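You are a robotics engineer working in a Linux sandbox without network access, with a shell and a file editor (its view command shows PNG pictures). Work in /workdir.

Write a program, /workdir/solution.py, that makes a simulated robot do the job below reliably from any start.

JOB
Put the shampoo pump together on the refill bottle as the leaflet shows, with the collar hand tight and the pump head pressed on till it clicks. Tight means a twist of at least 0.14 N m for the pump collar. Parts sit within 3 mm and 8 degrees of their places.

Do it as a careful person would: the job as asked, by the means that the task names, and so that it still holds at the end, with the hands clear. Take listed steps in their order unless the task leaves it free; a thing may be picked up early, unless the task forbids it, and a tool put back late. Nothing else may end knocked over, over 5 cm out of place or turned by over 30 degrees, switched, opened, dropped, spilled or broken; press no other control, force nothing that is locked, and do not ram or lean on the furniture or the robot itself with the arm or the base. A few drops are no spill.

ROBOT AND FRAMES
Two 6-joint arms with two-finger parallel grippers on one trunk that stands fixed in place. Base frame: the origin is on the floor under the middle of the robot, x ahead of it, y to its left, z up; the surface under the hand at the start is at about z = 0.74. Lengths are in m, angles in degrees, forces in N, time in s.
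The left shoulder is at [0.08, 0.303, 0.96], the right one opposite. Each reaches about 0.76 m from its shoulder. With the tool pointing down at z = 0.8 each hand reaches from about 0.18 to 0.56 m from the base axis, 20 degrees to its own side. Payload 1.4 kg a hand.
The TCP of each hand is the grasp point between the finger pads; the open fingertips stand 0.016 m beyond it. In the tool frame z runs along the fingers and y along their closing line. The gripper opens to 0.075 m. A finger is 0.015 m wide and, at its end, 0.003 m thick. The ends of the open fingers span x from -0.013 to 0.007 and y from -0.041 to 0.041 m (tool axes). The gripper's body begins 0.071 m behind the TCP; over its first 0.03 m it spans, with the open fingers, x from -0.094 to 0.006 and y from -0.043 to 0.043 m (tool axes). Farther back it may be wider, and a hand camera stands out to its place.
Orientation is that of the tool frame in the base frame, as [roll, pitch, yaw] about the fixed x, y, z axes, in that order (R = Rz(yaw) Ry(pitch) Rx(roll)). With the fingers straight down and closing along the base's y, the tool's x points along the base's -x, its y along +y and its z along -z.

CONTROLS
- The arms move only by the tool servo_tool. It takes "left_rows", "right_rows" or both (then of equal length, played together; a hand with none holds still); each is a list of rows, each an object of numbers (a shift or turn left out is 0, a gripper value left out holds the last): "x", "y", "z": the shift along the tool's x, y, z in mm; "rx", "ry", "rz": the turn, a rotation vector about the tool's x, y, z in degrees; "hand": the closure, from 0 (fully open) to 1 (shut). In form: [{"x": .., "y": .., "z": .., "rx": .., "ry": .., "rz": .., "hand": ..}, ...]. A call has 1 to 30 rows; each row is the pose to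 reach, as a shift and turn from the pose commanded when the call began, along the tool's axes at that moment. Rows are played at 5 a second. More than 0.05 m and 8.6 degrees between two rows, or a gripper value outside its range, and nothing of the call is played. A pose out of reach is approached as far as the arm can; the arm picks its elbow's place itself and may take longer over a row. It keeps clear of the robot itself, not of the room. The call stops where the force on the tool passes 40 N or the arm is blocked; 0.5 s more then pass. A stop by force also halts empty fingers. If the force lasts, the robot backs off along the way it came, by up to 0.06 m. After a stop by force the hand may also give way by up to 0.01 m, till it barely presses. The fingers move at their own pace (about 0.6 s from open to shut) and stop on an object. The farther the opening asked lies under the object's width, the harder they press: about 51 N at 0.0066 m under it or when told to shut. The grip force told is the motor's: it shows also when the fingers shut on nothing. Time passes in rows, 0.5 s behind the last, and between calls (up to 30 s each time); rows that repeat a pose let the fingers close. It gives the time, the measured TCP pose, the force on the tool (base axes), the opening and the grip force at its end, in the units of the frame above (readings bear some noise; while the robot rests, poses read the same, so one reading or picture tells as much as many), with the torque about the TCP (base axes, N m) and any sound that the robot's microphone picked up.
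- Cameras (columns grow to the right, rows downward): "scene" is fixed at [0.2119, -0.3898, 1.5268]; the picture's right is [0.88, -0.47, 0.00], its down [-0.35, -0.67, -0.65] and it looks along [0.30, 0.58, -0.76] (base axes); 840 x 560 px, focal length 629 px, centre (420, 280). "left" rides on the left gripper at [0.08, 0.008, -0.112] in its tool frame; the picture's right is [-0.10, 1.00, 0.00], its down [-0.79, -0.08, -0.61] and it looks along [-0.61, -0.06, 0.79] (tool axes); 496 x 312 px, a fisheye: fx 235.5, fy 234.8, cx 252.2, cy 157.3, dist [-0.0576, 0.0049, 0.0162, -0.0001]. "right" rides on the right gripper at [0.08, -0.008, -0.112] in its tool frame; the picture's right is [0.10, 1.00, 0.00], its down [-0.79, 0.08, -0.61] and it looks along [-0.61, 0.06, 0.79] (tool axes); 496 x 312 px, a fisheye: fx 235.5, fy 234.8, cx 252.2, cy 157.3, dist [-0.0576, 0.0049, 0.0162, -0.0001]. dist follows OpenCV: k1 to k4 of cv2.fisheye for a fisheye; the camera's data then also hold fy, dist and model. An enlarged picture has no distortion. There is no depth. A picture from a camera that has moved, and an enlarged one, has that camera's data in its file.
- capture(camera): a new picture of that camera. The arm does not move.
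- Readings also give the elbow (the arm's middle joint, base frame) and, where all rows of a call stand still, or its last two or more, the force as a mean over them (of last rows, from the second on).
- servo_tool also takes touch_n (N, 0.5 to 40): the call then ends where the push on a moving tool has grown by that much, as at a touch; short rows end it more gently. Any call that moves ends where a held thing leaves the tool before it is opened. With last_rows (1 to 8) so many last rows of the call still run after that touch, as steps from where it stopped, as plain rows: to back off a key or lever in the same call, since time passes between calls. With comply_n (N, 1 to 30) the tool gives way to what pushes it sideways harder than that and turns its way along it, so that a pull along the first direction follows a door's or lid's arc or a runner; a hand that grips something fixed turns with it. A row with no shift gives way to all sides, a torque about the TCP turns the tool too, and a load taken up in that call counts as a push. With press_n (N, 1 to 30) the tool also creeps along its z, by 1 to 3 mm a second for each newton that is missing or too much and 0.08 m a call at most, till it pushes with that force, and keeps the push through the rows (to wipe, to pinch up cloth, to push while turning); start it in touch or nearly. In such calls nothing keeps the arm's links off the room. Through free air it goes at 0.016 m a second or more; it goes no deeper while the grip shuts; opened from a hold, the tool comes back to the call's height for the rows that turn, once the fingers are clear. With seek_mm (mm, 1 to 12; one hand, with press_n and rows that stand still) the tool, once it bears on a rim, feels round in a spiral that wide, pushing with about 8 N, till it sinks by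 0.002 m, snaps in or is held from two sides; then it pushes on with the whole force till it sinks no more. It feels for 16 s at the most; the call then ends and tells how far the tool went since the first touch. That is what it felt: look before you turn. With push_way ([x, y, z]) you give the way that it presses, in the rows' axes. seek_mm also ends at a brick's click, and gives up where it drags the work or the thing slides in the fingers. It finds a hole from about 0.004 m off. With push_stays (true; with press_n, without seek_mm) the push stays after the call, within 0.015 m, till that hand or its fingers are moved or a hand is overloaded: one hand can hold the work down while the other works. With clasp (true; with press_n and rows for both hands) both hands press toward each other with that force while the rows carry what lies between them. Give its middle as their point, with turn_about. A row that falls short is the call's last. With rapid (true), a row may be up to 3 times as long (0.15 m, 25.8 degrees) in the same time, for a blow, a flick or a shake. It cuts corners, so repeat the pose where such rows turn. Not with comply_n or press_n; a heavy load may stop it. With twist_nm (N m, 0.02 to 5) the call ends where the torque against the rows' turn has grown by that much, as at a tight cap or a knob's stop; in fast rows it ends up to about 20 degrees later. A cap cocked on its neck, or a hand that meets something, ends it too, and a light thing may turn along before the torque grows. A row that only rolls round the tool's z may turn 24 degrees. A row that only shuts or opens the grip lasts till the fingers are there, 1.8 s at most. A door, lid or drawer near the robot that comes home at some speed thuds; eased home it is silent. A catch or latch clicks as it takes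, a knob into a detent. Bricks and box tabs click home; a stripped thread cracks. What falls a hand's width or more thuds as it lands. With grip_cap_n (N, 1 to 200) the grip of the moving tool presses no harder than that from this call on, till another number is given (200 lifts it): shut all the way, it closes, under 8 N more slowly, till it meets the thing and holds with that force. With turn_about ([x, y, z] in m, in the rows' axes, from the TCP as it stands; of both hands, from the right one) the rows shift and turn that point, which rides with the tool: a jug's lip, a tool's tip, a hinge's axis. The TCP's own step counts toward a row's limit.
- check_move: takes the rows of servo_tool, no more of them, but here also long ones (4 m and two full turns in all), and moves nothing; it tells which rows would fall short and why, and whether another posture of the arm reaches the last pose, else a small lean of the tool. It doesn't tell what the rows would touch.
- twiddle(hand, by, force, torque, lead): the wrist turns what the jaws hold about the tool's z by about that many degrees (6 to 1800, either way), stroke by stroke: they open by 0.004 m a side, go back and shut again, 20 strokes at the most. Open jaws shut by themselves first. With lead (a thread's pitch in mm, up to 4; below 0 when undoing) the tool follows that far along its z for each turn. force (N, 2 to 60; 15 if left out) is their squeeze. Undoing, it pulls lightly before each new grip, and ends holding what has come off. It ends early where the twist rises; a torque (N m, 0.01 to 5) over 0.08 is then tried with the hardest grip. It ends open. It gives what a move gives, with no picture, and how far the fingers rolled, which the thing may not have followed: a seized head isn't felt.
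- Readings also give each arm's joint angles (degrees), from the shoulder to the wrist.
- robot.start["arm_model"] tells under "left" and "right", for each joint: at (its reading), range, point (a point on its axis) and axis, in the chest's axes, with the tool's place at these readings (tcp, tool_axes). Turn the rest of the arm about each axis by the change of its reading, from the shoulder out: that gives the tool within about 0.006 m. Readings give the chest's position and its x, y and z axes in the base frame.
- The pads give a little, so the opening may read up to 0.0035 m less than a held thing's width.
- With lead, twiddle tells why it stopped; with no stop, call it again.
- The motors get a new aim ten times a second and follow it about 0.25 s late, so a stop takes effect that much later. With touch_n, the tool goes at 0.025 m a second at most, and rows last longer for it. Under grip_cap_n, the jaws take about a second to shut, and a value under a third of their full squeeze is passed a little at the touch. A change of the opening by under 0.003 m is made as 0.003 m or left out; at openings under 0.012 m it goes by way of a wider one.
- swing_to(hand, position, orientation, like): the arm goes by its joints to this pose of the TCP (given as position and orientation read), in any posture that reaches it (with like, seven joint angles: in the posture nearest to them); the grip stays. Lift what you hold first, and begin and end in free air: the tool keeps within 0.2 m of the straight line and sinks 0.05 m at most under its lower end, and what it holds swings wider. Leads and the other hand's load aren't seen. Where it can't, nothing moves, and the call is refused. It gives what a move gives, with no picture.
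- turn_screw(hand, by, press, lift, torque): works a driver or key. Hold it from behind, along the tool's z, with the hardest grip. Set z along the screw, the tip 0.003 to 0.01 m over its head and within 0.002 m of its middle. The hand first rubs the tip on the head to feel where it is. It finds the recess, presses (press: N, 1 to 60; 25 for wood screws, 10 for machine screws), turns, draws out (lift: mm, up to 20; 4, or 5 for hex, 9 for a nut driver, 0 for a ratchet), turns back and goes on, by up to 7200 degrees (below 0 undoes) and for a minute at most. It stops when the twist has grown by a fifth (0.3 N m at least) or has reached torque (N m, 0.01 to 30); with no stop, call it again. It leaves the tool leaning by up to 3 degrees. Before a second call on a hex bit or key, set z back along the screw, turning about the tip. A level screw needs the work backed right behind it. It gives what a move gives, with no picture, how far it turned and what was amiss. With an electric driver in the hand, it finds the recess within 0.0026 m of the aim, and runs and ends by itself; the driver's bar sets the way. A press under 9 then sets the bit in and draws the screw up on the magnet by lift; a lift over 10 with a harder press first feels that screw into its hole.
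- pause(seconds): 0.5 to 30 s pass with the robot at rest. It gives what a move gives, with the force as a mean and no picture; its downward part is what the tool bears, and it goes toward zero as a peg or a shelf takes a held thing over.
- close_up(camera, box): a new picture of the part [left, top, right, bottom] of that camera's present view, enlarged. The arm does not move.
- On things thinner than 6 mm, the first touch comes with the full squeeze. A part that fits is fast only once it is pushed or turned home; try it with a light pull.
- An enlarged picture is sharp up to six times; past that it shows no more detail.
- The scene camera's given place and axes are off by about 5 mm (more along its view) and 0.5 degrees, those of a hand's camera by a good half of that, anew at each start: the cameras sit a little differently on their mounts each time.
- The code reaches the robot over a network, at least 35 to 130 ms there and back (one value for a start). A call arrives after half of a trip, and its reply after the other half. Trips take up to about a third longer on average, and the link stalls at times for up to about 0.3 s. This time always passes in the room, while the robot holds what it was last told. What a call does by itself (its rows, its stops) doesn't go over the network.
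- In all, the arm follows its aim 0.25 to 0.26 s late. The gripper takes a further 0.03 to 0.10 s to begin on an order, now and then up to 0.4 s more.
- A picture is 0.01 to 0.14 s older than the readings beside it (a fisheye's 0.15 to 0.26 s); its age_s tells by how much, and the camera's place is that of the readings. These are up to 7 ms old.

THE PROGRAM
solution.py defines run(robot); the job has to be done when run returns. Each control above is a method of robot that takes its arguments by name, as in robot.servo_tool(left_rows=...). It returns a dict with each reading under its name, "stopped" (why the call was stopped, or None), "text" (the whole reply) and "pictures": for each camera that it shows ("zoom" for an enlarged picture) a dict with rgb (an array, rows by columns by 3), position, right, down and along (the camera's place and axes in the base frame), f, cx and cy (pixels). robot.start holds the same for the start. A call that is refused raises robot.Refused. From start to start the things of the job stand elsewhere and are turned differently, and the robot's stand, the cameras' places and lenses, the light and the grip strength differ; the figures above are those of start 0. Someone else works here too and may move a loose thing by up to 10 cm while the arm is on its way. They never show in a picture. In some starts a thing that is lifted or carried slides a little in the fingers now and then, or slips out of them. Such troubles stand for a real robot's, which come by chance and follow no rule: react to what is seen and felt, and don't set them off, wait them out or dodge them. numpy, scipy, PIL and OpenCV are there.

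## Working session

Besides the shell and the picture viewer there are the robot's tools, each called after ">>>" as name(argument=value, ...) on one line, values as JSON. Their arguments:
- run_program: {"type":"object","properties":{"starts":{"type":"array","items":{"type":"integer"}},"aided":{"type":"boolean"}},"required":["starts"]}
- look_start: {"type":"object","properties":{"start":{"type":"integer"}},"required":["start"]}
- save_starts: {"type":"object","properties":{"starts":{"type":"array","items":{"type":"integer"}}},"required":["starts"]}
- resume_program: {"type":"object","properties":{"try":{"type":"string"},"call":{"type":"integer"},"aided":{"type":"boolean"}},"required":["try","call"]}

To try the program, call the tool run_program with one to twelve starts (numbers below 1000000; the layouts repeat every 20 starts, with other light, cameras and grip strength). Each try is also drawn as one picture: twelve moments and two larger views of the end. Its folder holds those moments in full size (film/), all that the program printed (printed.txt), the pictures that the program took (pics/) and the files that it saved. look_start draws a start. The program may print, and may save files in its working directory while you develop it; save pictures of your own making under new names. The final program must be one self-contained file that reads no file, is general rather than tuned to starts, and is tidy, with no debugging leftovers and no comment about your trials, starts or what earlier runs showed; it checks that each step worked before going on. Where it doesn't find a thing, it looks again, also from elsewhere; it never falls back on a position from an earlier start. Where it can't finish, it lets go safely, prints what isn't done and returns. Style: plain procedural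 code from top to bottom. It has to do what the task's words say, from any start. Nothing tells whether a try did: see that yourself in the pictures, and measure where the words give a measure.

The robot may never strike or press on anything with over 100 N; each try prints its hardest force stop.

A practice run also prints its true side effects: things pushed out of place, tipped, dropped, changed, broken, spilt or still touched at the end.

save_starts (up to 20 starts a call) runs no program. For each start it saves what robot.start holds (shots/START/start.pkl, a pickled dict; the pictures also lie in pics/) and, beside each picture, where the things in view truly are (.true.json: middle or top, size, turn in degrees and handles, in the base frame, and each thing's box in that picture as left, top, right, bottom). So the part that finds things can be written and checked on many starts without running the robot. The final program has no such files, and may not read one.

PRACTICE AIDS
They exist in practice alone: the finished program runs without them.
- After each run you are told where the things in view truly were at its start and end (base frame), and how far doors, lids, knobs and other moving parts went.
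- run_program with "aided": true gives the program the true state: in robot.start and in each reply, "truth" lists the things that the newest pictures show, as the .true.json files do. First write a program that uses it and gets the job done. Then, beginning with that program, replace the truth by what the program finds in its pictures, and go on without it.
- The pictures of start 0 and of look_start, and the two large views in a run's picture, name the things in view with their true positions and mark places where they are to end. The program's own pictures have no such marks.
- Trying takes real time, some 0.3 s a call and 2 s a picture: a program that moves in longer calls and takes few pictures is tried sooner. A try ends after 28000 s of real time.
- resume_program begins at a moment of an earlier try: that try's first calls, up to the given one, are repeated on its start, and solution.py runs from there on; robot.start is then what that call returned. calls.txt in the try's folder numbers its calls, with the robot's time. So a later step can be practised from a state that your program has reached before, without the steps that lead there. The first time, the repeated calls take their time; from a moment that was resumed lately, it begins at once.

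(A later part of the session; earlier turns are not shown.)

```bash
cd /workdir && cat src/d_models.py src/e_fit.py
```

```text
# ---------------------------------------------------------------- the things and the grippers

def sphere(radius, height):
    return [(radius * np.sin(a * RAD) * (a < 180), height - radius * np.cos(a * RAD)) for a in range(0, 181, 20)]


# Each body stands on z = 0 the way up that it is built in. The nozzle, and the bottle's label turned by 90, face x.
VALVE_BOARD = [box((-85, -75, 0), (85, 75, 8)), box((-15.5, 25, 7), (15.5, 56, 80))]
PLUNGER_BOARD = [box((-80, -75, 0), (80, 75, 8))]
BODIES = {
    "bottle": solid("amber", [(0, 0), (26.5, 0), (28.6, 2.5), (28.6, 83), (26.3, 92), (18.6, 102.3), (18.6, 122),
                              (16.3, 122), (16.3, 3), (0, 3)], spacing=2.5, slop=0.8),
    "seal": solid("red", [(12.7, 0), (14.2, 0), (15.6, 1.4), (15.6, 6), (18.5, 6), (18.5, 11), (13.7, 11),
                          (12.7, 10)]),
    "barrel": solid("white", [(0, 0), (2.4, 0), (3.5, 1), (3.5, 69), (9, 69), (12.25, 74), (12.25, 119), (18.3, 119),
                              (18.3, 123), (13, 123), (13, 131), (11, 131), (9.9, 129.8), (9.9, 75), (0, 75)]),
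    "ball": solid("black", sphere(6.5, 6.5)),
    "spring": solid("white", [(0, 0), (8.9, 0), (8.9, 29.8), (0, 29.8)], wiry=True),
    "piston": solid("blue", [(0, 0), (7.8, 0), (9, 1.2), (9, 11), (8, 11.7), (5.9, 11.7), (5.9, 48.5), (4.5, 50),
                             (0, 50)]),
    "collar": solid("black", [(20, 0), (22.9, 0), (22.9, 30.5), (22, 33.3), (21, 35.5), (6.6, 35.5), (6.6, 32.3),
                              (20, 32.3)]),
    "head": solid("black", [(6.2, 0), (10.4, 0), (10.4, 12.4), (14, 12.4), (14, 21.8), (12, 24), (0, 24), (0, 12),
                            (6.2, 12)], [box((12, -4, 14), (46, 4, 21)), box((39.5, -2.2, 8), (44, 2.2, 15))]),
    "valve board": solid("pine", blocks=VALVE_BOARD + [stud(6, 7, 16, 56, 32), stud(11.5, 7, 12, -51, -39)], spacing=8),
    "plunger board": solid("pine", blocks=PLUNGER_BOARD + [stud(6, 7, 16, -22, -42), stud(15, 7, 16, -43, 40)],
                           spacing=8),
}
for thing in BODIES.values():
    thing["skin"] = skin(np.vstack(thing["pieces"]), 7)
# What a camera makes out of a lying thing. Of the mirror-bright ball, that is the patch where it reflects the room.
LOOKS = {**BODIES, "spring": dict(BODIES["spring"], slop=0.7), "ball": solid("grey", sphere(4.6, 8.9), spacing=1),
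         "valve board": solid("pine", blocks=VALVE_BOARD, spacing=5),
         "plunger board": solid("pine", blocks=PLUNGER_BOARD, spacing=5)}
POST = solid("pine", blocks=VALVE_BOARD[1:], spacing=8)
PARTS = ["seal", "barrel", "ball", "spring", "piston", "collar", "head"]
BOARDS = ["valve board", "plunger board"]
LABEL = 71.0  # how far the label reaches round the bottle to either side of its middle
DECK = solid("black", blocks=[box((-80, -415, TABLE), (162, 415, 893))], spacing=100)  # what the arms stand on
WALL = solid("white", blocks=[box((-200, 565, TABLE), (1000, 700, 1600))], spacing=300)  # seen from between the boards

OPEN = 75.0
# A finger's cross-sections in the tool frame: z, x from and to, thickness.
SECTIONS = [(15.5, -4.2, 4.4, 0.8), (14, -5.4, 6.1, 2.5), (-0.5, -18.3, 6.1, 5.1), (-12.5, -31, 6, 7.4),
            (-32.5, -51, 9.5, 13), (-48, -80, 13, 22), (-53, -94, 15, 27), (-64, -94, 15, 27)]


def finger_blocks(side):
    cuts = [[(x, side * y, z) for x in (low, high) for y in (0, thick)] for z, low, high, thick in SECTIONS]
    return [np.array(sum(cuts[a:b], []), float) for a, b in ((0, 3), (2, 4), (3, 5), (4, 6), (5, 8))]


CUBE = np.array([15.5, 23, 15.5])
PALM_BLOCKS = [box((-94, -45, -88), (8, 45, -62)), stud(31, -170, -86, -44, 0), box((-96, -25, -122), (-70, 25, -86))]
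CAMERA_BLOCKS = [box((-20, -14, -130), (78, 14, -114)), at(shift(87, 0, -121.5) @ ry(-37.5), box(-CUBE, CUBE))]
PALM = solid("black", blocks=PALM_BLOCKS, spacing=20)
CAMERA = solid("black", blocks=CAMERA_BLOCKS, spacing=20)
FINGERS = {side: solid("black", blocks=finger_blocks(side), spacing=6) for side in (-1, 1)}
FINGERTIPS = {side: solid("black", blocks=finger_blocks(side)[:2], spacing=0.6) for side in (-1, 1)}
for fingertip in FINGERTIPS.values():
    fingertip["edges"] = fingertip["edges"][fingertip["edges"][:, 0, 2] > -5]
PALM_SKIN = np.vstack([skin(block, 14) for block in PALM_BLOCKS + CAMERA_BLOCKS])
FINGER_SKIN = np.vstack([skin(block, spacing) for block, spacing in zip(finger_blocks(1), (3, 5, 7, 10, 12))])
TIPS = shift(z=12)


# ---------------------------------------------------------------- fitting models to pictures

SEEN, WELL_SEEN = 0.4, 0.58  # shares of a thing's edges that the pictures bear out


def ramp(x, low, high):
    return np.minimum(np.maximum((x - low) / (high - low), 0), 1)


def tones(rgb):
    """Redness, blueness and brightness, as logarithms. Where red is burnt out, it is judged by the blue."""
    logs = np.log(np.asarray(rgb, np.float32) + 4)
    red, blue = logs[..., 0] - logs[..., 1], logs[..., 2] - logs[..., 1]
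    return np.stack([np.where(rgb[..., 0] > 248, np.maximum(red, -0.72 * blue), red), blue, logs[..., 1]], -1)


def table_tones(rgb, usual):
    """The table's tones in one picture: the camera's usual ones, at the brightness of this exposure."""
    sample = tones(rgb[::8, ::8]).reshape(-1, 3)
    light = sample[(norm(sample[:, :2] - usual[:2]) < 0.09) & (abs(sample[:, 2] - usual[2]) < 0.6), 2]
    return np.array([*usual[:2], np.median(np.r_[light, np.full(150, usual[2])])], np.float32)


def likeness(colour, rgb, table):
    """How well pixels match a named colour, from 0 to 1, judged against the table's tones."""
    red, blue, light = np.moveaxis(tones(rgb) - table, -1, 0)
    cool = blue - red
    if colour == "red":
        return ramp(np.minimum(red, red + blue + 0.1), 0.15, 0.35)
    if colour == "blue":
        return ramp(cool, 0.6, 0.85)
    if colour == "amber":
        return ramp(cool, -0.18, -0.38) * ramp(red + blue, 0.3, 0.15)
    if colour == "pine":
        return (0.4 + 0.6 * ramp(red + 0.65 * blue, -0.015, -0.05)) * ramp(cool, 0.33, 0.23)
    grey = ramp(cool, 0.18, 0.33) * ramp(cool, 0.85, 0.65)
    if colour == "white":
        return grey * ramp(light, -0.7, -0.35)
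    if colour == "black":
        dark = ramp(light, -0.65, -1.0) * ramp(abs(cool - 0.25), 0.65, 0.45)
        return np.maximum(dark, grey * ramp(light, 0.25, -0.05))
    return grey


def project(view, points):
    p = at(inv(view["T"]), points)
    return p[..., :2] / np.maximum(p[..., 2:], 1) * view["f"] + [view["cx"] - 0.5, view["cy"] - 0.5]


def visible_edges(view, body, T, others):
    """A body's edge points that the view shows, with tangents, outward ways and which lie on the silhouette."""
    eye = view["T"][:3, 3]
    points, tangents, outward, contour = outline(body, at(inv(T), eye))
    points, tangents, outward = at(T, points), tangents @ T[:3, :3].T, unit(outward @ T[:3, :3].T)
    across = np.cross(tangents, unit(points - eye))
    pixels = project(view, points)
    keep = np.flatnonzero((norm(across) > 0.3) & ((pixels > 6) & (pixels < len(view["rgb"]) - 7)).all(1))
    across = unit(across) * np.sign((across * outward).sum(1))[:, None]
    keep = keep[~hidden(points[keep] + 0.3 * outward[keep], eye, body, T, -0.1)]
    for other, place, margin in others:
        keep = keep[~hidden(points[keep] + unit(eye - points[keep]) * margin, eye, other, place, margin)]
    beyond = points[keep] + 0.7 * across[keep]
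    free = contour[keep] & ~hidden(beyond + (beyond - eye), eye, body, T, 0)
    return points[keep], tangents[keep], across[keep], free


def glitter(view, point):
    """How much each pixel is like a wire that lies near a point on the wood: a thin line, cooler than beside it."""
    size = int(4 * view["f"] / norm(point - view["T"][:3, 3])) | 1
    cool = cv2.GaussianBlur(tones(view["rgb"]) @ np.float32([-1, 1, 0]), (0, 0), size / 14)
    return ramp(cv2.morphologyEx(cool, cv2.MORPH_TOPHAT, np.ones((size, size))), 0.08, 0.17)


def coils(view, T):
    """A picture, from 0 to 60, of where a view shows the spring at T.

    It is known by thin wires side by side across its axis, and against the table also by its colour.
    """
    middle = at(T, BODIES["spring"]["middle"])
    way = unit(project(view, middle + T[:3, 2]) - project(view, middle)) * view["f"] / norm(middle - view["T"][:3, 3])

    def smoothed(picture, how, length):
        half = (way * length / 2).clip(-40, 40).round().astype(int)
        size = abs(half).max()
        line = cv2.line(np.zeros((2 * size + 1, 2 * size + 1), np.uint8), size - half, size + half, 1)
        return cv2.morphologyEx(picture, how, line)

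    picture = tones(view["rgb"]) @ np.float32([[0, -2], [0, 2], [1, 0]])
    thin = norm(smoothed(picture, cv2.MORPH_CLOSE, 3.5) - smoothed(picture, cv2.MORPH_OPEN, 3.5))
    grey = likeness("grey", view["rgb"], view["table"])
    wires = ramp(thin, 0.08, 0.4) * (0.25 + 0.75 * grey)
    if middle[2] < TABLE + 60:
        wires = np.max([wires, grey, glitter(view, middle)], 0)
    return 60 * smoothed(wires, cv2.MORPH_CLOSE, 7)


def edge_offsets(view, body, points, tangents, across, free, reach):
    """How far across each edge point the picture's edge lies, how much it counts, and how plain it is."""
    pixels = project(view, points)
    step = project(view, points + across) - pixels
    along = project(view, points + tangents) - pixels
    s = np.linspace(-1, 1, 31) * max(1.3 * reach, 7 / np.median(norm(step)))
    beside = np.array([-0.3, 0, 0.3]) * body["spacing"]
    grid = pixels[:, None] + s[:, None] * step[:, None] + beside[:, None, None, None] * along[:, None]
    rgb = cv2.remap(view["coils" if body["wiry"] else "rgb"], grid.reshape(-1, len(s), 2).astype(np.float32), None,
                    cv2.INTER_LINEAR, borderMode=cv2.BORDER_REPLICATE).reshape(3, len(points), len(s), -1).mean(0)
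    like = rgb[..., 0] / 60 if body["wiry"] else likeness(body["colour"], rgb, view["table"])
    slope = norm(rgb[:, 4:-2] + rgb[:, 5:-1] - rgb[:, 1:-5] - rgb[:, 2:-4]) / 2
    within, without = (like[:, :-6] + like[:, 1:-5]) / 2, (like[:, 5:-1] + like[:, 6:]) / 2
    gate = np.where(free[:, None], within * (1 - 0.75 * without) + 0.06, 0.4 * within * without + 0.02)
    clear = np.maximum(slope - np.quantile(slope, 0.25, axis=1)[:, None], 0)
    merit = (gate * clear ** 2 / (clear ** 2 + 100))[:, 1:-1]
    merit *= (slope[:, 1:-1] >= slope[:, :-2]) & (slope[:, 1:-1] >= slope[:, 2:])
    k = (merit * np.exp(-(s[4:-4] / s[-4]) ** 2) * clear[:, 1:-1] ** 0.3).argmax(1)
    rows = np.arange(len(k))
    a, b, c = slope[rows, k], slope[rows, k + 1], slope[rows, k + 2]
    offset = s[k + 4] + np.clip((a - c) / np.minimum(a - 2 * b + c, -1e-6) / 2, -1, 1) * (s[1] - s[0])
    return offset, merit[rows, k], ramp(clear[rows, k + 1], 2.5, 7) * (0.5 + 0.5 * like[:, :15].max(1))


def leverage(frame, points, across):
    """How far each of the six motions of a frame carries the points across their edges."""
    way = across @ frame[:3, :3]
    return np.c_[way, np.cross(at(inv(frame), points), way) * RAD]


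def fit(views, guesses, others=(), reaches=(5, 4, 3, 2, 1.4, 1, 1)):
    """Lay models onto their edges in several views at once.

    guesses maps a name to (body, pose, frame, doubt): doubt says how far the pose may be off along and about the
    axes of frame. Bodies may ride on the body. Views taken from one stand of a camera share its error. Returns the
    poses; for each the share of its visible edges that the pictures bear out; and the cameras.
    """
    if "spring" in guesses:
        views = [dict(view, coils=coils(view, guesses["spring"][1])) for view in views]
    stands = {view["stand"]: view for view in views}
    keys = list(guesses) + list(stands)
    doubt = np.concatenate([guess[3] for guess in guesses.values()] + [view["doubt"] for view in stands.values()])
    slot = {key: slice(6 * i, 6 * i + 6) for i, key in enumerate(keys)}
    x = np.zeros(len(doubt))
    for reach in reaches:
        poses = {name: moved(T, frame, x[slot[name]]) for name, (_, T, frame, _) in guesses.items()}
        members = [(name, member, poses[name] @ P) for name, (body, *_) in guesses.items()
                   for member, P in [(body, np.eye(4)), *body["riders"]]]
        rows, names = [], []
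        for view, (name, body, T) in itertools.product(views, members):
            seen = dict(view, T=moved(view["T"], view["T"], x[slot[view["stand"]]]))
            rest = [(other, P, 0) for _, other, P in members if other is not body]
            points, tangents, across, free = visible_edges(seen, body, T, [*view["hands"], *others, *rest])
            if len(points) < 4:
                continue
            offset, merit, plain = edge_offsets(seen, body, points, tangents, across, free, reach)
            J = np.zeros((len(points), len(x)))
            J[:, slot[name]] = leverage(guesses[name][2], points, across)
            J[:, slot[view["stand"]]] = -leverage(view["T"], points, across)
            pixel, slop = norm(points - seen["T"][:3, 3]) / view["f"], np.full(len(points), body["slop"])
            rows.append(np.c_[offset + J @ x, merit * (free | (reach < 2.5)), pixel, plain, slop, J])
            names += [name] * len(points)
        if not rows:
            return poses, dict.fromkeys(guesses, 0), {stand: view["T"] for stand, view in stands.items()}
        rows = np.concatenate(rows)
        (target, merit, pixel, plain, slop), J = rows[:, :5].T, rows[:, 5:]
        for width in (1, 0.5, 0.3, 0.2):
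            scale = np.hypot(width * reach, pixel)
            weight = merit / (1 + ((target - J @ x) / scale) ** 2) ** 2 / (slop ** 2 + pixel ** 2 + reach ** 2 / 25)
            x = np.linalg.solve(J.T @ (J * weight[:, None]) + np.diag(doubt ** -2.0), J.T @ (weight * target))
    agrees = plain * (abs(target - J @ x) < slop + pixel)
    support = {name: np.average(agrees, weights=(np.array(names) == name) / slop) if names.count(name) >= 12 else 0
               for name in guesses}
    return ({name: moved(T, frame, x[slot[name]]) for name, (_, T, frame, _) in guesses.items()}, support,
            {stand: moved(view["T"], view["T"], x[slot[stand]]) for stand, view in stands.items()})


def fit_hard(views, guesses, others, names, tries=12):
    """Fit, and start anew from farther off for as long as the pictures do not bear out the named things well."""
    best, rng = fit(views, guesses, others), np.random.default_rng(0)
    needed = sum(best[1].values()) + 0.08
    for turn in range(tries):
        name = min(names, key=best[1].get)
        body, T, frame, doubt = guesses[name]
        if best[1][name] > (SEEN if body["wiry"] else WELL_SEEN):
            break
        if turn % 3:
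            result = fit(views, guesses | {name: (body, moved(T, frame, rng.normal(0, 2 * doubt)), frame, doubt)}, others)
        else:
            shaken = [dict(view, T=moved(view["T"], view["T"], rng.normal(0, view["doubt"]) * bool(turn))) for view in views]
            result = fit(shaken, guesses, others, (11, 9, 7, 5, 4, 3, 2, 1.4, 1, 1))
        if sum(result[1].values()) > needed:
            best, needed = result, sum(result[1].values())
    return best
```

```bash
cd /workdir && for s in 41 50; do echo == $s; awk '/CHECKPOINT read_the_label/{p=1} p' runs/016_start$s/log.txt | grep -E "press|TRUTH head|PROBLEM|SAID|grasp|lowered|inspect" | cut -c1-210 | head -48; done
```

```text
== 41
546 938s grasp head 16.56 [right, <[-4.1 -4.1 25.7] z[ 0.35  0.35 -0.87] y-135>, 28, 44.00]
552 948s at grasp [ 1.03  1.53  0.82  0.25 -0.41 -0.01]
573 975s   lowered to <[  0.8  -0.5 173.1] z[-0.01 -0.    1.  ] y-0> off [ 0.58 -0.95] [-3.70, -3.10, 0.40]
573 975s    TRUTH head [383.  -9. 926.] tilt 0 yaw -54.00 z [173. 198.] age 0 
575 979s press 6 169.96 [-0.50, -0.80, 7.20] 27.00 
577 979s    TRUTH head [384.  -9. 924.] tilt 0 yaw -54.00 z [172. 196.] age 0 
578 980s press 9 167.81 [0.40, 1.40, 12.90] 27.00 
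580 980s    TRUTH head [384. -10. 922.] tilt 0 yaw -54.00 z [170. 194.] age 0 
581 982s press 12 166.83 [1.10, 2.40, 15.30] 27.00 
583 982s    TRUTH head [383. -11. 921.] tilt 0 yaw -54.00 z [169. 193.] age 0 
584 983s press 15 165.51 [0.70, 1.60, 18.00] 27.00 
586 983s    TRUTH head [383. -11. 921.] tilt 0 yaw -54.00 z [169. 193.] age 0 
587 985s press 18 164.99 [-0.40, -0.10, 20.30] 27.00 
589 985s    TRUTH head [383. -11. 921.] tilt 0 yaw -54.00 z [169. 193.] age 0 
590 986s    SAID servo_tool heard: snap
590 986s press 21 159.89 [0.30, 0.20, 20.30] 27.00 snap
592 986s    TRUTH head [382. -11. 917.] tilt 0 yaw -54.00 z [165. 189.] age 0 
593 988s CHECKPOINT press_on_the_head
642 1030s PROBLEM the head could not be lined up
657 1066s PROBLEM the head is not where it was
667 1086s PROBLEM the head cannot be taken
    log("PROBLEM", problem)  # DEBUG
== 50
506 954s grasp head 14.46 [left, <[-6.9 -1.9 24.5] z[ 0.62  0.17 -0.77] y-165>, 28, 39.00]
512 968s at grasp [-1.37 -0.15 -1.81  0.14  0.19  0.12]
524 987s   lowered to <[  1.5   0.2 173.9] z[-0.05 -0.01  1.  ] y1> off [ 0.46 -0.53] [-1.40, 2.40, 1.40]
524 987s    TRUTH head [398.  -7. 926.] tilt 0 yaw -58.00 z [174. 198.] age 0 
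526 991s press 6 171.15 [-1.80, 2.10, 6.30] 26.70 
528 991s    TRUTH head [397.  -6. 924.] tilt 2 yaw -58.00 z [170. 197.] age 0 
529 992s press 9 168.64 [0.30, 0.20, 11.30] 26.70 
531 992s    TRUTH head [397.  -6. 922.] tilt 2 yaw -58.00 z [169. 195.] age 0 
532 994s press 12 166.80 [0.70, -0.40, 15.30] 26.70 
534 994s    TRUTH head [397.  -6. 921.] tilt 2 yaw -58.00 z [168. 194.] age 0 
535 995s press 15 164.61 [0.00, -0.90, 17.60] 26.70 
537 995s    TRUTH head [398.  -7. 920.] tilt 2 yaw -58.00 z [167. 194.] age 0 
538 997s press 18 161.89 [1.10, -0.20, 21.10] 26.70 
540 997s    TRUTH head [397.  -7. 920.] tilt 2 yaw -58.00 z [167. 193.] age 0 
541 999s    SAID servo_tool stops so far: 1 | stopped in row 3 (left hand): the arm was blocked; the commanded pose is now the measured one
542 1000s press 21 169.54 [-1.00, 1.00, 3.80] 26.70 
544 1000s    TRUTH head [399.  -8. 921.] tilt 1 yaw -58.00 z [168. 194.] age 0 
545 1002s    SAID servo_tool stops so far: 1
547 1002s PROBLEM the head does not snap on
550 1007s    SAID servo_tool stops so far: 1
551 1010s    SAID servo_tool stops so far: 1
552 1012s    SAID servo_tool stops so far: 1
553 1015s    SAID servo_tool stops so far: 1
554 1020s    SAID servo_tool stops so far: 1
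556 1025s    SAID servo_tool stops so far: 1
558 1030s    SAID servo_tool stops so far: 1
560 1032s    SAID servo_tool stops so far: 1
562 1036s    SAID servo_tool stops so far: 1
564 1043s    SAID servo_tool stops so far: 1
565 1044s    SAID servo_tool stops so far: 1
567 1048s    SAID servo_tool stops so far: 1
569 1052s    SAID servo_tool stops so far: 1
571 1057s    SAID servo_tool stops so far: 1
573 1062s    SAID servo_tool stops so far: 1
575 1067s    SAID servo_tool stops so far: 1
577 1070s    SAID servo_tool stops so far: 1
579 1074s    SAID servo_tool stops so far: 1
581 1081s    SAID servo_tool stops so far: 1
582 1083s    SAID servo_tool stops so far: 1
584 1089s    SAID servo_tool stops so far: 1
586 1094s    SAID servo_tool stops so far: 1
588 1098s    SAID servo_tool stops so far: 1
590 1101s    SAID servo_tool stops so far: 1
592 1105s    SAID servo_tool stops so far: 1
594 1110s    SAID servo_tool stops so far: 1
596 1113s    SAID servo_tool stops so far: 1
598 1120s    SAID servo_tool stops so far: 1
600 1128s    SAID servo_tool stops so far: 1
```

```bash
cd /workdir && for s in 43 55; do echo == $s; awk '/CHECKPOINT read_the_label/{p=1} p' runs/016_start$s/log.txt | grep -E "press|TRUTH (head|bottle)|PROBLEM|SAID|grasp|lowered|inspect|miss" | cut -c1-170 | tail -32; done
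```

```text
== 43
569 984s   miss [ 4.67 -1.37] over 16.17 tilt 1.96
572 986s   miss [-0.86  2.69] over 8.60 tilt 0.50
578 991s   miss [-2.16 -0.13] over 6.04 tilt 0.81
584 996s   miss [ 5.88 -4.57] over 4.42 tilt 2.04
587 998s   miss [-0.51  0.45] over 7.47 tilt 0.56
590 1001s   lowered to <[  1.1   1.4 173. ] z[ 0.02 -0.    1.  ] y-0> off [ 0.72 -0.23] [-1.40, 0.60, 2.00]
590 1001s    TRUTH head [376. -11. 924.] tilt 3 yaw -77.00 z [171. 198.] age 0 
590 1001s    TRUTH bottle [372.   6. 801.] tilt 0 yaw -76.00 z [  0. 122.] age 0 err [ 0.99 -1.57  2.48] tilt 0.00 
592 1005s press 6 168.97 [3.10, -1.70, 11.20] 26.70 
594 1005s    TRUTH head [377. -11. 921.] tilt 3 yaw -76.00 z [167. 195.] age 0 
594 1005s    TRUTH bottle [372.   6. 801.] tilt 0 yaw -76.00 z [  0. 122.] age 0 err [ 0.99 -1.57  2.48] tilt 0.00 
595 1006s press 9 168.44 [2.00, -0.70, 12.70] 26.70 
597 1006s    TRUTH head [376. -11. 921.] tilt 3 yaw -77.00 z [167. 194.] age 0 
597 1006s    TRUTH bottle [372.   6. 801.] tilt 0 yaw -76.00 z [  0. 122.] age 0 err [ 0.99 -1.57  2.48] tilt 0.00 
598 1007s press 12 167.53 [1.00, -0.50, 15.80] 26.70 
600 1007s    TRUTH head [377. -11. 920.] tilt 3 yaw -77.00 z [167. 194.] age 0 
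600 1007s    TRUTH bottle [372.   6. 801.] tilt 0 yaw -76.00 z [  0. 122.] age 0 err [ 0.99 -1.57  2.48] tilt 0.00 
601 1009s press 15 164.71 [0.40, -0.80, 17.50] 26.70 
603 1009s    TRUTH head [376. -11. 918.] tilt 3 yaw -77.00 z [164. 191.] age 0 
603 1009s    TRUTH bottle [372.   6. 801.] tilt 0 yaw -76.00 z [  0. 122.] age 0 err [ 0.99 -1.57  2.48] tilt 0.00 
604 1010s    SAID servo_tool heard: snap
604 1010s press 18 162.40 [-1.40, 0.40, 18.40] 26.70 snap
606 1010s    TRUTH head [376. -10. 916.] tilt 3 yaw -77.00 z [162. 189.] age 0 
606 1010s    TRUTH bottle [372.   6. 801.] tilt 0 yaw -76.00 z [  0. 122.] age 0 err [ 0.99 -1.57  2.48] tilt 0.00 
607 1012s CHECKPOINT press_on_the_head
609 1012s   miss [-1.5  0.9] over 1.11 tilt 0.74
615 1016s   miss [-0.12  0.07] over 3.22 tilt 1.51
615 1016s    TRUTH head [375.  -9. 919.] tilt 3 yaw -76.00 z [165. 193.] age 0 
615 1016s    TRUTH bottle [372.   6. 801.] tilt 0 yaw -76.00 z [  0. 122.] age 0 err [ 0.45 -2.25  3.22] tilt 0.00 
619 1020s inspect head 0.73 <[  0.6   0.4 164.9] z[0.02 0.02 1.  ] y1>
619 1020s    TRUTH head [376. -10. 916.] tilt 4 yaw -77.00 z [162. 190.] age 0 err [ 1.84 -2.24  3.17] tilt 1.97 
619 1020s    TRUTH bottle [372.   6. 801.] tilt 0 yaw -76.00 z [  0. 122.] age 0 err [ 1.31 -1.95  2.71] tilt 0.00 
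== 55
525 869s press 18 162.46 [1.10, 0.80, 20.60] 26.60 
527 869s    TRUTH head [405. -16. 920.] tilt 4 yaw -48.00 z [167. 194.] age 0 
527 869s    TRUTH bottle [395.  -3. 801.] tilt 0 yaw -51.00 z [  0. 122.] age 0 err [1.94 0.48 1.48] tilt 0.00 
528 870s press 21 160.89 [-2.00, -1.10, 22.00] 26.60 
530 870s    TRUTH head [405. -16. 920.] tilt 3 yaw -48.00 z [166. 193.] age 0 
530 870s    TRUTH bottle [395.  -3. 801.] tilt 0 yaw -51.00 z [  0. 122.] age 0 err [1.94 0.48 1.48] tilt 0.00 
531 872s    SAID servo_tool heard: snap
531 872s press 24 156.11 [2.10, 0.80, 25.00] 26.60 snap
533 872s    TRUTH head [405. -17. 916.] tilt 3 yaw -48.00 z [162. 189.] age 0 
533 872s    TRUTH bottle [395.  -3. 801.] tilt 0 yaw -51.00 z [  0. 122.] age 0 err [1.94 0.48 1.48] tilt 0.00 
534 874s CHECKPOINT press_on_the_head
536 874s   miss [-0.79  1.85] over 1.35 tilt 0.36
541 878s   miss [-0.66  1.84] over 1.48 tilt 0.91
547 883s   miss [-0.82  2.  ] over 1.40 tilt 1.62
551 886s   miss [-0.89  2.16] over 1.41 tilt 2.20
557 890s   miss [-0.35  2.24] over 2.06 tilt 2.28
560 893s   miss [-0.3   2.15] over 2.10 tilt 3.05
566 907s   miss [-0.25  2.5 ] over 2.31 tilt 3.05
572 912s   miss [-0.41  3.  ] over 2.36 tilt 3.55
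578 927s   miss [-0.73  5.48] over 3.40 tilt 4.17
580 931s PROBLEM the head could not be lined up
592 960s    TRUTH bottle [394.  17. 801.] tilt 0 yaw -50.00 z [  0. 122.] age 0 err [-0.77 -1.58  2.  ] tilt 0.00 
598 973s at grasp [ 0.12  0.44 -1.12 -0.11  0.09 -0.11]
602 980s   miss [-1.18  1.61] over 0.97 tilt 2.29
608 994s   miss [-0.45  0.87] over 1.01 tilt 2.41
614 1010s   miss [-0.42  0.63] over 1.01 tilt 2.52
620 1015s   miss [-0.38  0.46] over 1.02 tilt 2.53
620 1015s    TRUTH head [403.   5. 917.] tilt 3 yaw -49.00 z [163. 190.] age 0 
620 1015s    TRUTH bottle [394.  18. 801.] tilt 0 yaw -50.00 z [  0. 122.] age 0 err [ 0.1  -1.92  1.48] tilt 0.00 
624 1019s inspect head 0.69 <[ -0.    0.5 165. ] z[-0.01 -0.03  1.  ] y-2>
624 1019s    TRUTH head [404.   5. 917.] tilt 3 yaw -50.00 z [163. 190.] age 0 err [ 0.78 -1.75  1.77] tilt 1.48 
624 1019s    TRUTH bottle [394.  17. 801.] tilt 0 yaw -50.00 z [  0. 122.] age 0 err [ 0.54 -1.61  1.68] tilt 0.00 
```

```bash
cd /workdir && for s in 43 44 51 55 58 57 41; do echo == $s; awk '/CHECKPOINT read_the_label/{p=1} p' runs/016_start$s/log.txt | awk '/ snap$/{p=1} p' | grep -E " press |TRUTH (head|piston|bottle)|PROBLEM|inspect|miss" | sed -E 's/ age .*//; s/ +/ /g' | cut -c1-110 | awk '!/miss/ || n++<4' | head -17; done
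```

```text
== 43
604 1010s press 18 162.40 [-1.40, 0.40, 18.40] 26.70 snap
606 1010s TRUTH head [376. -10. 916.] tilt 3 yaw -77.00 z [162. 189.]
606 1010s TRUTH piston [372. 6. 889.] tilt 1 yaw 106.00 z [124. 175.]
606 1010s TRUTH bottle [372. 6. 801.] tilt 0 yaw -76.00 z [ 0. 122.]
609 1012s miss [-1.5 0.9] over 1.11 tilt 0.74
615 1016s miss [-0.12 0.07] over 3.22 tilt 1.51
615 1016s TRUTH head [375. -9. 919.] tilt 3 yaw -76.00 z [165. 193.]
615 1016s TRUTH piston [371. 7. 892.] tilt 0 yaw 106.00 z [127. 178.]
615 1016s TRUTH bottle [372. 6. 801.] tilt 0 yaw -76.00 z [ 0. 122.]
619 1020s inspect head 0.73 <[ 0.6 0.4 164.9] z[0.02 0.02 1. ] y1>
619 1020s TRUTH head [376. -10. 916.] tilt 4 yaw -77.00 z [162. 190.]
619 1020s TRUTH bottle [372. 6. 801.] tilt 0 yaw -76.00 z [ 0. 122.]
619 1020s TRUTH piston [372. 6. 890.] tilt 0 yaw 106.00 z [125. 175.]
== 44
564 942s press 24 157.59 [1.60, 1.80, 25.10] 26.70 snap
566 942s TRUTH head [383. -18. 916.] tilt 2 yaw -93.00 z [163. 189.]
566 942s TRUTH piston [384. -2. 889.] tilt 1 yaw -132.00 z [124. 175.]
566 942s TRUTH bottle [385. -1. 801.] tilt 0 yaw -95.00 z [ 0. 122.]
569 944s miss [-0.36 0.7 ] over 1.46 tilt 0.72
573 947s miss [-0.45 0.77] over 1.72 tilt 0.84
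577 950s miss [-0.5 0.78] over 1.70 tilt 0.82
583 955s miss [-0.48 0.72] over 2.20 tilt 0.68
589 960s TRUTH head [384. -15. 918.] tilt 3 yaw -93.00 z [165. 192.]
589 960s TRUTH piston [385. 2. 892.] tilt 1 yaw -132.00 z [127. 177.]
589 960s TRUTH bottle [385. 0. 802.] tilt 1 yaw -95.00 z [ 0. 123.]
593 964s inspect head 0.66 <[ -0.5 0.4 164.3] z[-0.04 0.03 1. ] y2>
593 964s TRUTH head [384. -17. 917.] tilt 1 yaw -92.00 z [164. 190.]
593 964s TRUTH bottle [385. -1. 801.] tilt 0 yaw -95.00 z [ 0. 122.]
593 964s TRUTH piston [385. -1. 890.] tilt 0 yaw -130.00 z [125. 175.]
== 51
561 973s press 15 159.75 [0.20, 0.20, 16.40] 26.90 snap
563 973s TRUTH head [386. -15. 916.] tilt 2 yaw -82.00 z [163. 189.]
563 973s TRUTH piston [384. 1. 890.] tilt 2 yaw -86.00 z [124. 175.]
563 973s TRUTH bottle [384. 0. 801.] tilt 0 yaw -83.00 z [ 0. 122.]
566 975s miss [-0.75 1.14] over 0.82 tilt 0.59
571 979s miss [-0.07 0.4 ] over 1.22 tilt 0.92
571 979s TRUTH head [386. -15. 917.] tilt 2 yaw -82.00 z [164. 190.]
571 979s TRUTH piston [384. 1. 891.] tilt 1 yaw -86.00 z [125. 176.]
571 979s TRUTH bottle [384. 0. 801.] tilt 0 yaw -83.00 z [ 0. 122.]
575 983s inspect head 0.72 <[ -0. 0.1 164.8] z[ 0.01 -0.01 1. ] y0>
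575 983s TRUTH head [386. -15. 916.] tilt 3 yaw -82.00 z [163. 190.]
575 983s TRUTH bottle [384. 0. 801.] tilt 0 yaw -83.00 z [ 0. 122.]
575 983s TRUTH piston [384. 1. 890.] tilt 0 yaw -86.00 z [125. 175.]
== 55
531 872s press 24 156.11 [2.10, 0.80, 25.00] 26.60 snap
533 872s TRUTH head [405. -17. 916.] tilt 3 yaw -48.00 z [162. 189.]
533 872s TRUTH piston [394. -4. 889.] tilt 1 yaw 26.00 z [124. 174.]
533 872s TRUTH bottle [395. -3. 801.] tilt 0 yaw -51.00 z [ 0. 122.]
536 874s miss [-0.79 1.85] over 1.35 tilt 0.36
541 878s miss [-0.66 1.84] over 1.48 tilt 0.91
547 883s miss [-0.82 2. ] over 1.40 tilt 1.62
551 886s miss [-0.89 2.16] over 1.41 tilt 2.20
580 931s PROBLEM the head could not be lined up
592 960s TRUTH bottle [394. 17. 801.] tilt 0 yaw -50.00 z [ 0. 122.]
620 1015s TRUTH head [403. 5. 917.] tilt 3 yaw -49.00 z [163. 190.]
620 1015s TRUTH piston [393. 18. 890.] tilt 1 yaw 25.00 z [125. 175.]
620 1015s TRUTH bottle [394. 18. 801.] tilt 0 yaw -50.00 z [ 0. 122.]
624 1019s inspect head 0.69 <[ -0. 0.5 165. ] z[-0.01 -0.03 1. ] y-2>
624 1019s TRUTH head [404. 5. 917.] tilt 3 yaw -50.00 z [163. 190.]
624 1019s TRUTH bottle [394. 17. 801.] tilt 0 yaw -50.00 z [ 0. 122.]
624 1019s TRUTH piston [394. 18. 890.] tilt 0 yaw 25.00 z [125. 175.]
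== 58
596 949s press 21 159.40 [0.30, 0.80, 22.10] 26.40 snap
598 949s TRUTH head [384. -14. 916.] tilt 2 yaw -90.00 z [163. 189.]
598 949s TRUTH piston [384. 1. 889.] tilt 2 yaw 96.00 z [124. 175.]
598 949s TRUTH bottle [385. 2. 801.] tilt 0 yaw -90.00 z [ 0. 122.]
601 950s miss [-0.23 -0.09] over 1.22 tilt 0.24
601 950s TRUTH head [385. -13. 917.] tilt 2 yaw -89.00 z [163. 190.]
601 950s TRUTH piston [385. 3. 890.] tilt 1 yaw 96.00 z [125. 175.]
601 950s TRUTH bottle [385. 2. 801.] tilt 0 yaw -90.00 z [ 0. 122.]
605 954s inspect head 0.69 <[ -0.6 -0.7 164.7] z[0.01 0.04 1. ] y1>
605 954s TRUTH head [385. -14. 916.] tilt 4 yaw -89.00 z [162. 190.]
605 954s TRUTH bottle [385. 2. 801.] tilt 0 yaw -90.00 z [ 0. 122.]
605 954s TRUTH piston [385. 2. 890.] tilt 0 yaw 97.00 z [125. 175.]
== 57
589 906s press 24 158.50 [1.30, 2.10, 25.10] 27.00 snap
591 906s TRUTH head [382. -19. 917.] tilt 1 yaw -109.00 z [164. 189.]
591 906s TRUTH piston [388. -3. 889.] tilt 2 yaw 67.00 z [124. 175.]
591 906s TRUTH bottle [388. -2. 801.] tilt 0 yaw -106.00 z [ 0. 122.]
594 908s miss [0.54 2.27] over 1.05 tilt 0.52
600 913s miss [0.16 1.67] over 2.68 tilt 1.02
606 918s miss [0.06 1.62] over 2.67 tilt 1.30
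611 922s miss [0.64 3.51] over 3.01 tilt 1.76
635 941s TRUTH head [386. 0. 918.] tilt 1 yaw -109.00 z [165. 190.]
635 941s TRUTH piston [392. 15. 890.] tilt 1 yaw 66.00 z [125. 176.]
635 941s TRUTH bottle [391. 14. 801.] tilt 0 yaw -105.00 z [ 0. 122.]
639 945s inspect head 0.73 <[ 0.3 0.2 165. ] z[-0.04 0.02 1. ] y-3>
639 945s TRUTH head [386. -1. 918.] tilt 2 yaw -111.00 z [165. 190.]
639 945s TRUTH bottle [391. 14. 801.] tilt 0 yaw -105.00 z [ 0. 122.]
639 945s TRUTH piston [391. 14. 890.] tilt 0 yaw 65.00 z [125. 175.]
== 41
590 986s press 21 159.89 [0.30, 0.20, 20.30] 27.00 snap
592 986s TRUTH head [382. -11. 917.] tilt 0 yaw -54.00 z [165. 189.]
592 986s TRUTH piston [374. 3. 889.] tilt 4 yaw -152.00 z [124. 175.]
592 986s TRUTH bottle [375. 4. 801.] tilt 0 yaw -74.00 z [ 0. 122.]
595 988s miss [0.29 2.82] over 1.49 tilt 0.93
601 993s miss [0.28 2.05] over 1.32 tilt 0.50
606 997s miss [-0.07 2.06] over 1.03 tilt 0.48
612 1002s miss [0.46 2.06] over 1.33 tilt 0.78
642 1030s PROBLEM the head could not be lined up
654 1055s TRUTH bottle [375. 4. 801.] tilt 0 yaw -74.00 z [ 0. 122.]
657 1066s PROBLEM the head is not where it was
667 1086s TRUTH bottle [375. 4. 801.] tilt 0 yaw -74.00 z [ 0. 122.]
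667 1086s PROBLEM the head cannot be taken
 log("PROBLEM", problem) # DEBUG
```

```bash
cd /workdir && grep -E "label|TRUTH bottle" runs/016_start41/log.txt | tail -22 | cut -c1-150; awk '$1>=642 && $1<=667' runs/016_start41/log.txt | cut -c1-200 | head -30
```

```text
470 746s    TRUTH bottle [375.   4. 801.] tilt 0 yaw -74.00 z [  0. 122.] age 0 err [-1.33  1.98  1.51] tilt 0.00 
478 757s    TRUTH bottle [375.   4. 801.] tilt 0 yaw -74.00 z [  0. 122.] age 0 err [-1.48  1.91  1.59] tilt 0.00 
490 794s label 90.00 0.0 124.17
497 813s label 285.00 0.16203107 124.17
497 813s PROBLEM the label is not to be seen
507 834s    TRUTH bottle [375.   4. 801.] tilt 0 yaw -74.00 z [  0. 122.] age 0 err [-1.35 -2.5   2.39] tilt 0.00 
514 853s label 90.00 0.0 124.17
521 873s label 286.00 0.17467013 124.17
521 873s PROBLEM the label is not to be seen
531 893s    TRUTH bottle [375.   4. 801.] tilt 0 yaw -74.00 z [  0. 122.] age 0 err [-2.19  0.43  1.8 ] tilt 0.00 
538 913s label 282.00 0.24384125 124.17
545 932s label 284.00 0.29785565 124.17
545 932s CHECKPOINT read_the_label
573 975s    TRUTH bottle [375.   4. 801.] tilt 0 yaw -74.00 z [  0. 122.] age 0 err [ 1.4  -0.49  1.35] tilt 0.00 
577 979s    TRUTH bottle [375.   4. 801.] tilt 0 yaw -74.00 z [  0. 122.] age 0 err [ 1.4  -0.49  1.35] tilt 0.00 
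580 980s    TRUTH bottle [375.   4. 801.] tilt 0 yaw -74.00 z [  0. 122.] age 0 err [ 1.4  -0.49  1.35] tilt 0.00 
583 982s    TRUTH bottle [375.   4. 801.] tilt 0 yaw -74.00 z [  0. 122.] age 0 err [ 1.4  -0.49  1.35] tilt 0.00 
586 983s    TRUTH bottle [375.   4. 801.] tilt 0 yaw -74.00 z [  0. 122.] age 0 err [ 1.4  -0.49  1.35] tilt 0.00 
589 985s    TRUTH bottle [375.   4. 801.] tilt 0 yaw -74.00 z [  0. 122.] age 0 err [ 1.4  -0.49  1.35] tilt 0.00 
592 986s    TRUTH bottle [375.   4. 801.] tilt 0 yaw -74.00 z [  0. 122.] age 0 err [ 1.4  -0.49  1.35] tilt 0.00 
654 1055s    TRUTH bottle [375.   4. 801.] tilt 0 yaw -74.00 z [  0. 122.] age 0 err [-1.58 -2.33  2.26] tilt 0.00 
667 1086s    TRUTH bottle [375.   4. 801.] tilt 0 yaw -74.00 z [  0. 122.] age 0 err [-2.22  0.89  1.81] tilt 0.00 
642 1030s PROBLEM the head could not be lined up
654 1055s   candidate bottle <[377.7  -4.1 737. ] z[0. 0. 1.] y68> 0.21 <[375.6  -4.1 742.3] z[0.01 0.   1.  ] y68> 0.83
654 1055s found bottle <[375.6  -4.1 742.3] z[0.01 0.   1.  ] y68> 0.83
654 1055s    TRUTH bottle [375.   4. 801.] tilt 0 yaw -74.00 z [  0. 122.] age 0 err [-1.58 -2.33  2.26] tilt 0.00 
657 1066s refit head 0.10 [ 2.87  0.68  0.01 -0.18  0.16  1.22]
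657 1066s PROBLEM the head is not where it was
667 1086s   candidate bottle <[377.9  -1.5 737.7] z[0. 0. 1.] y105> 0.17 <[375.   -0.9 741.8] z[ 0.01 -0.    1.  ] y105> 0.84
667 1086s found bottle <[375.   -0.9 741.8] z[ 0.01 -0.    1.  ] y105> 0.84
667 1086s    TRUTH bottle [375.   4. 801.] tilt 0 yaw -74.00 z [  0. 122.] age 0 err [-2.22  0.89  1.81] tilt 0.00 
667 1086s PROBLEM the head cannot be taken
667 1086s Traceback (most recent call last):
667 1086s real 6555.84 cpu 188.47
```

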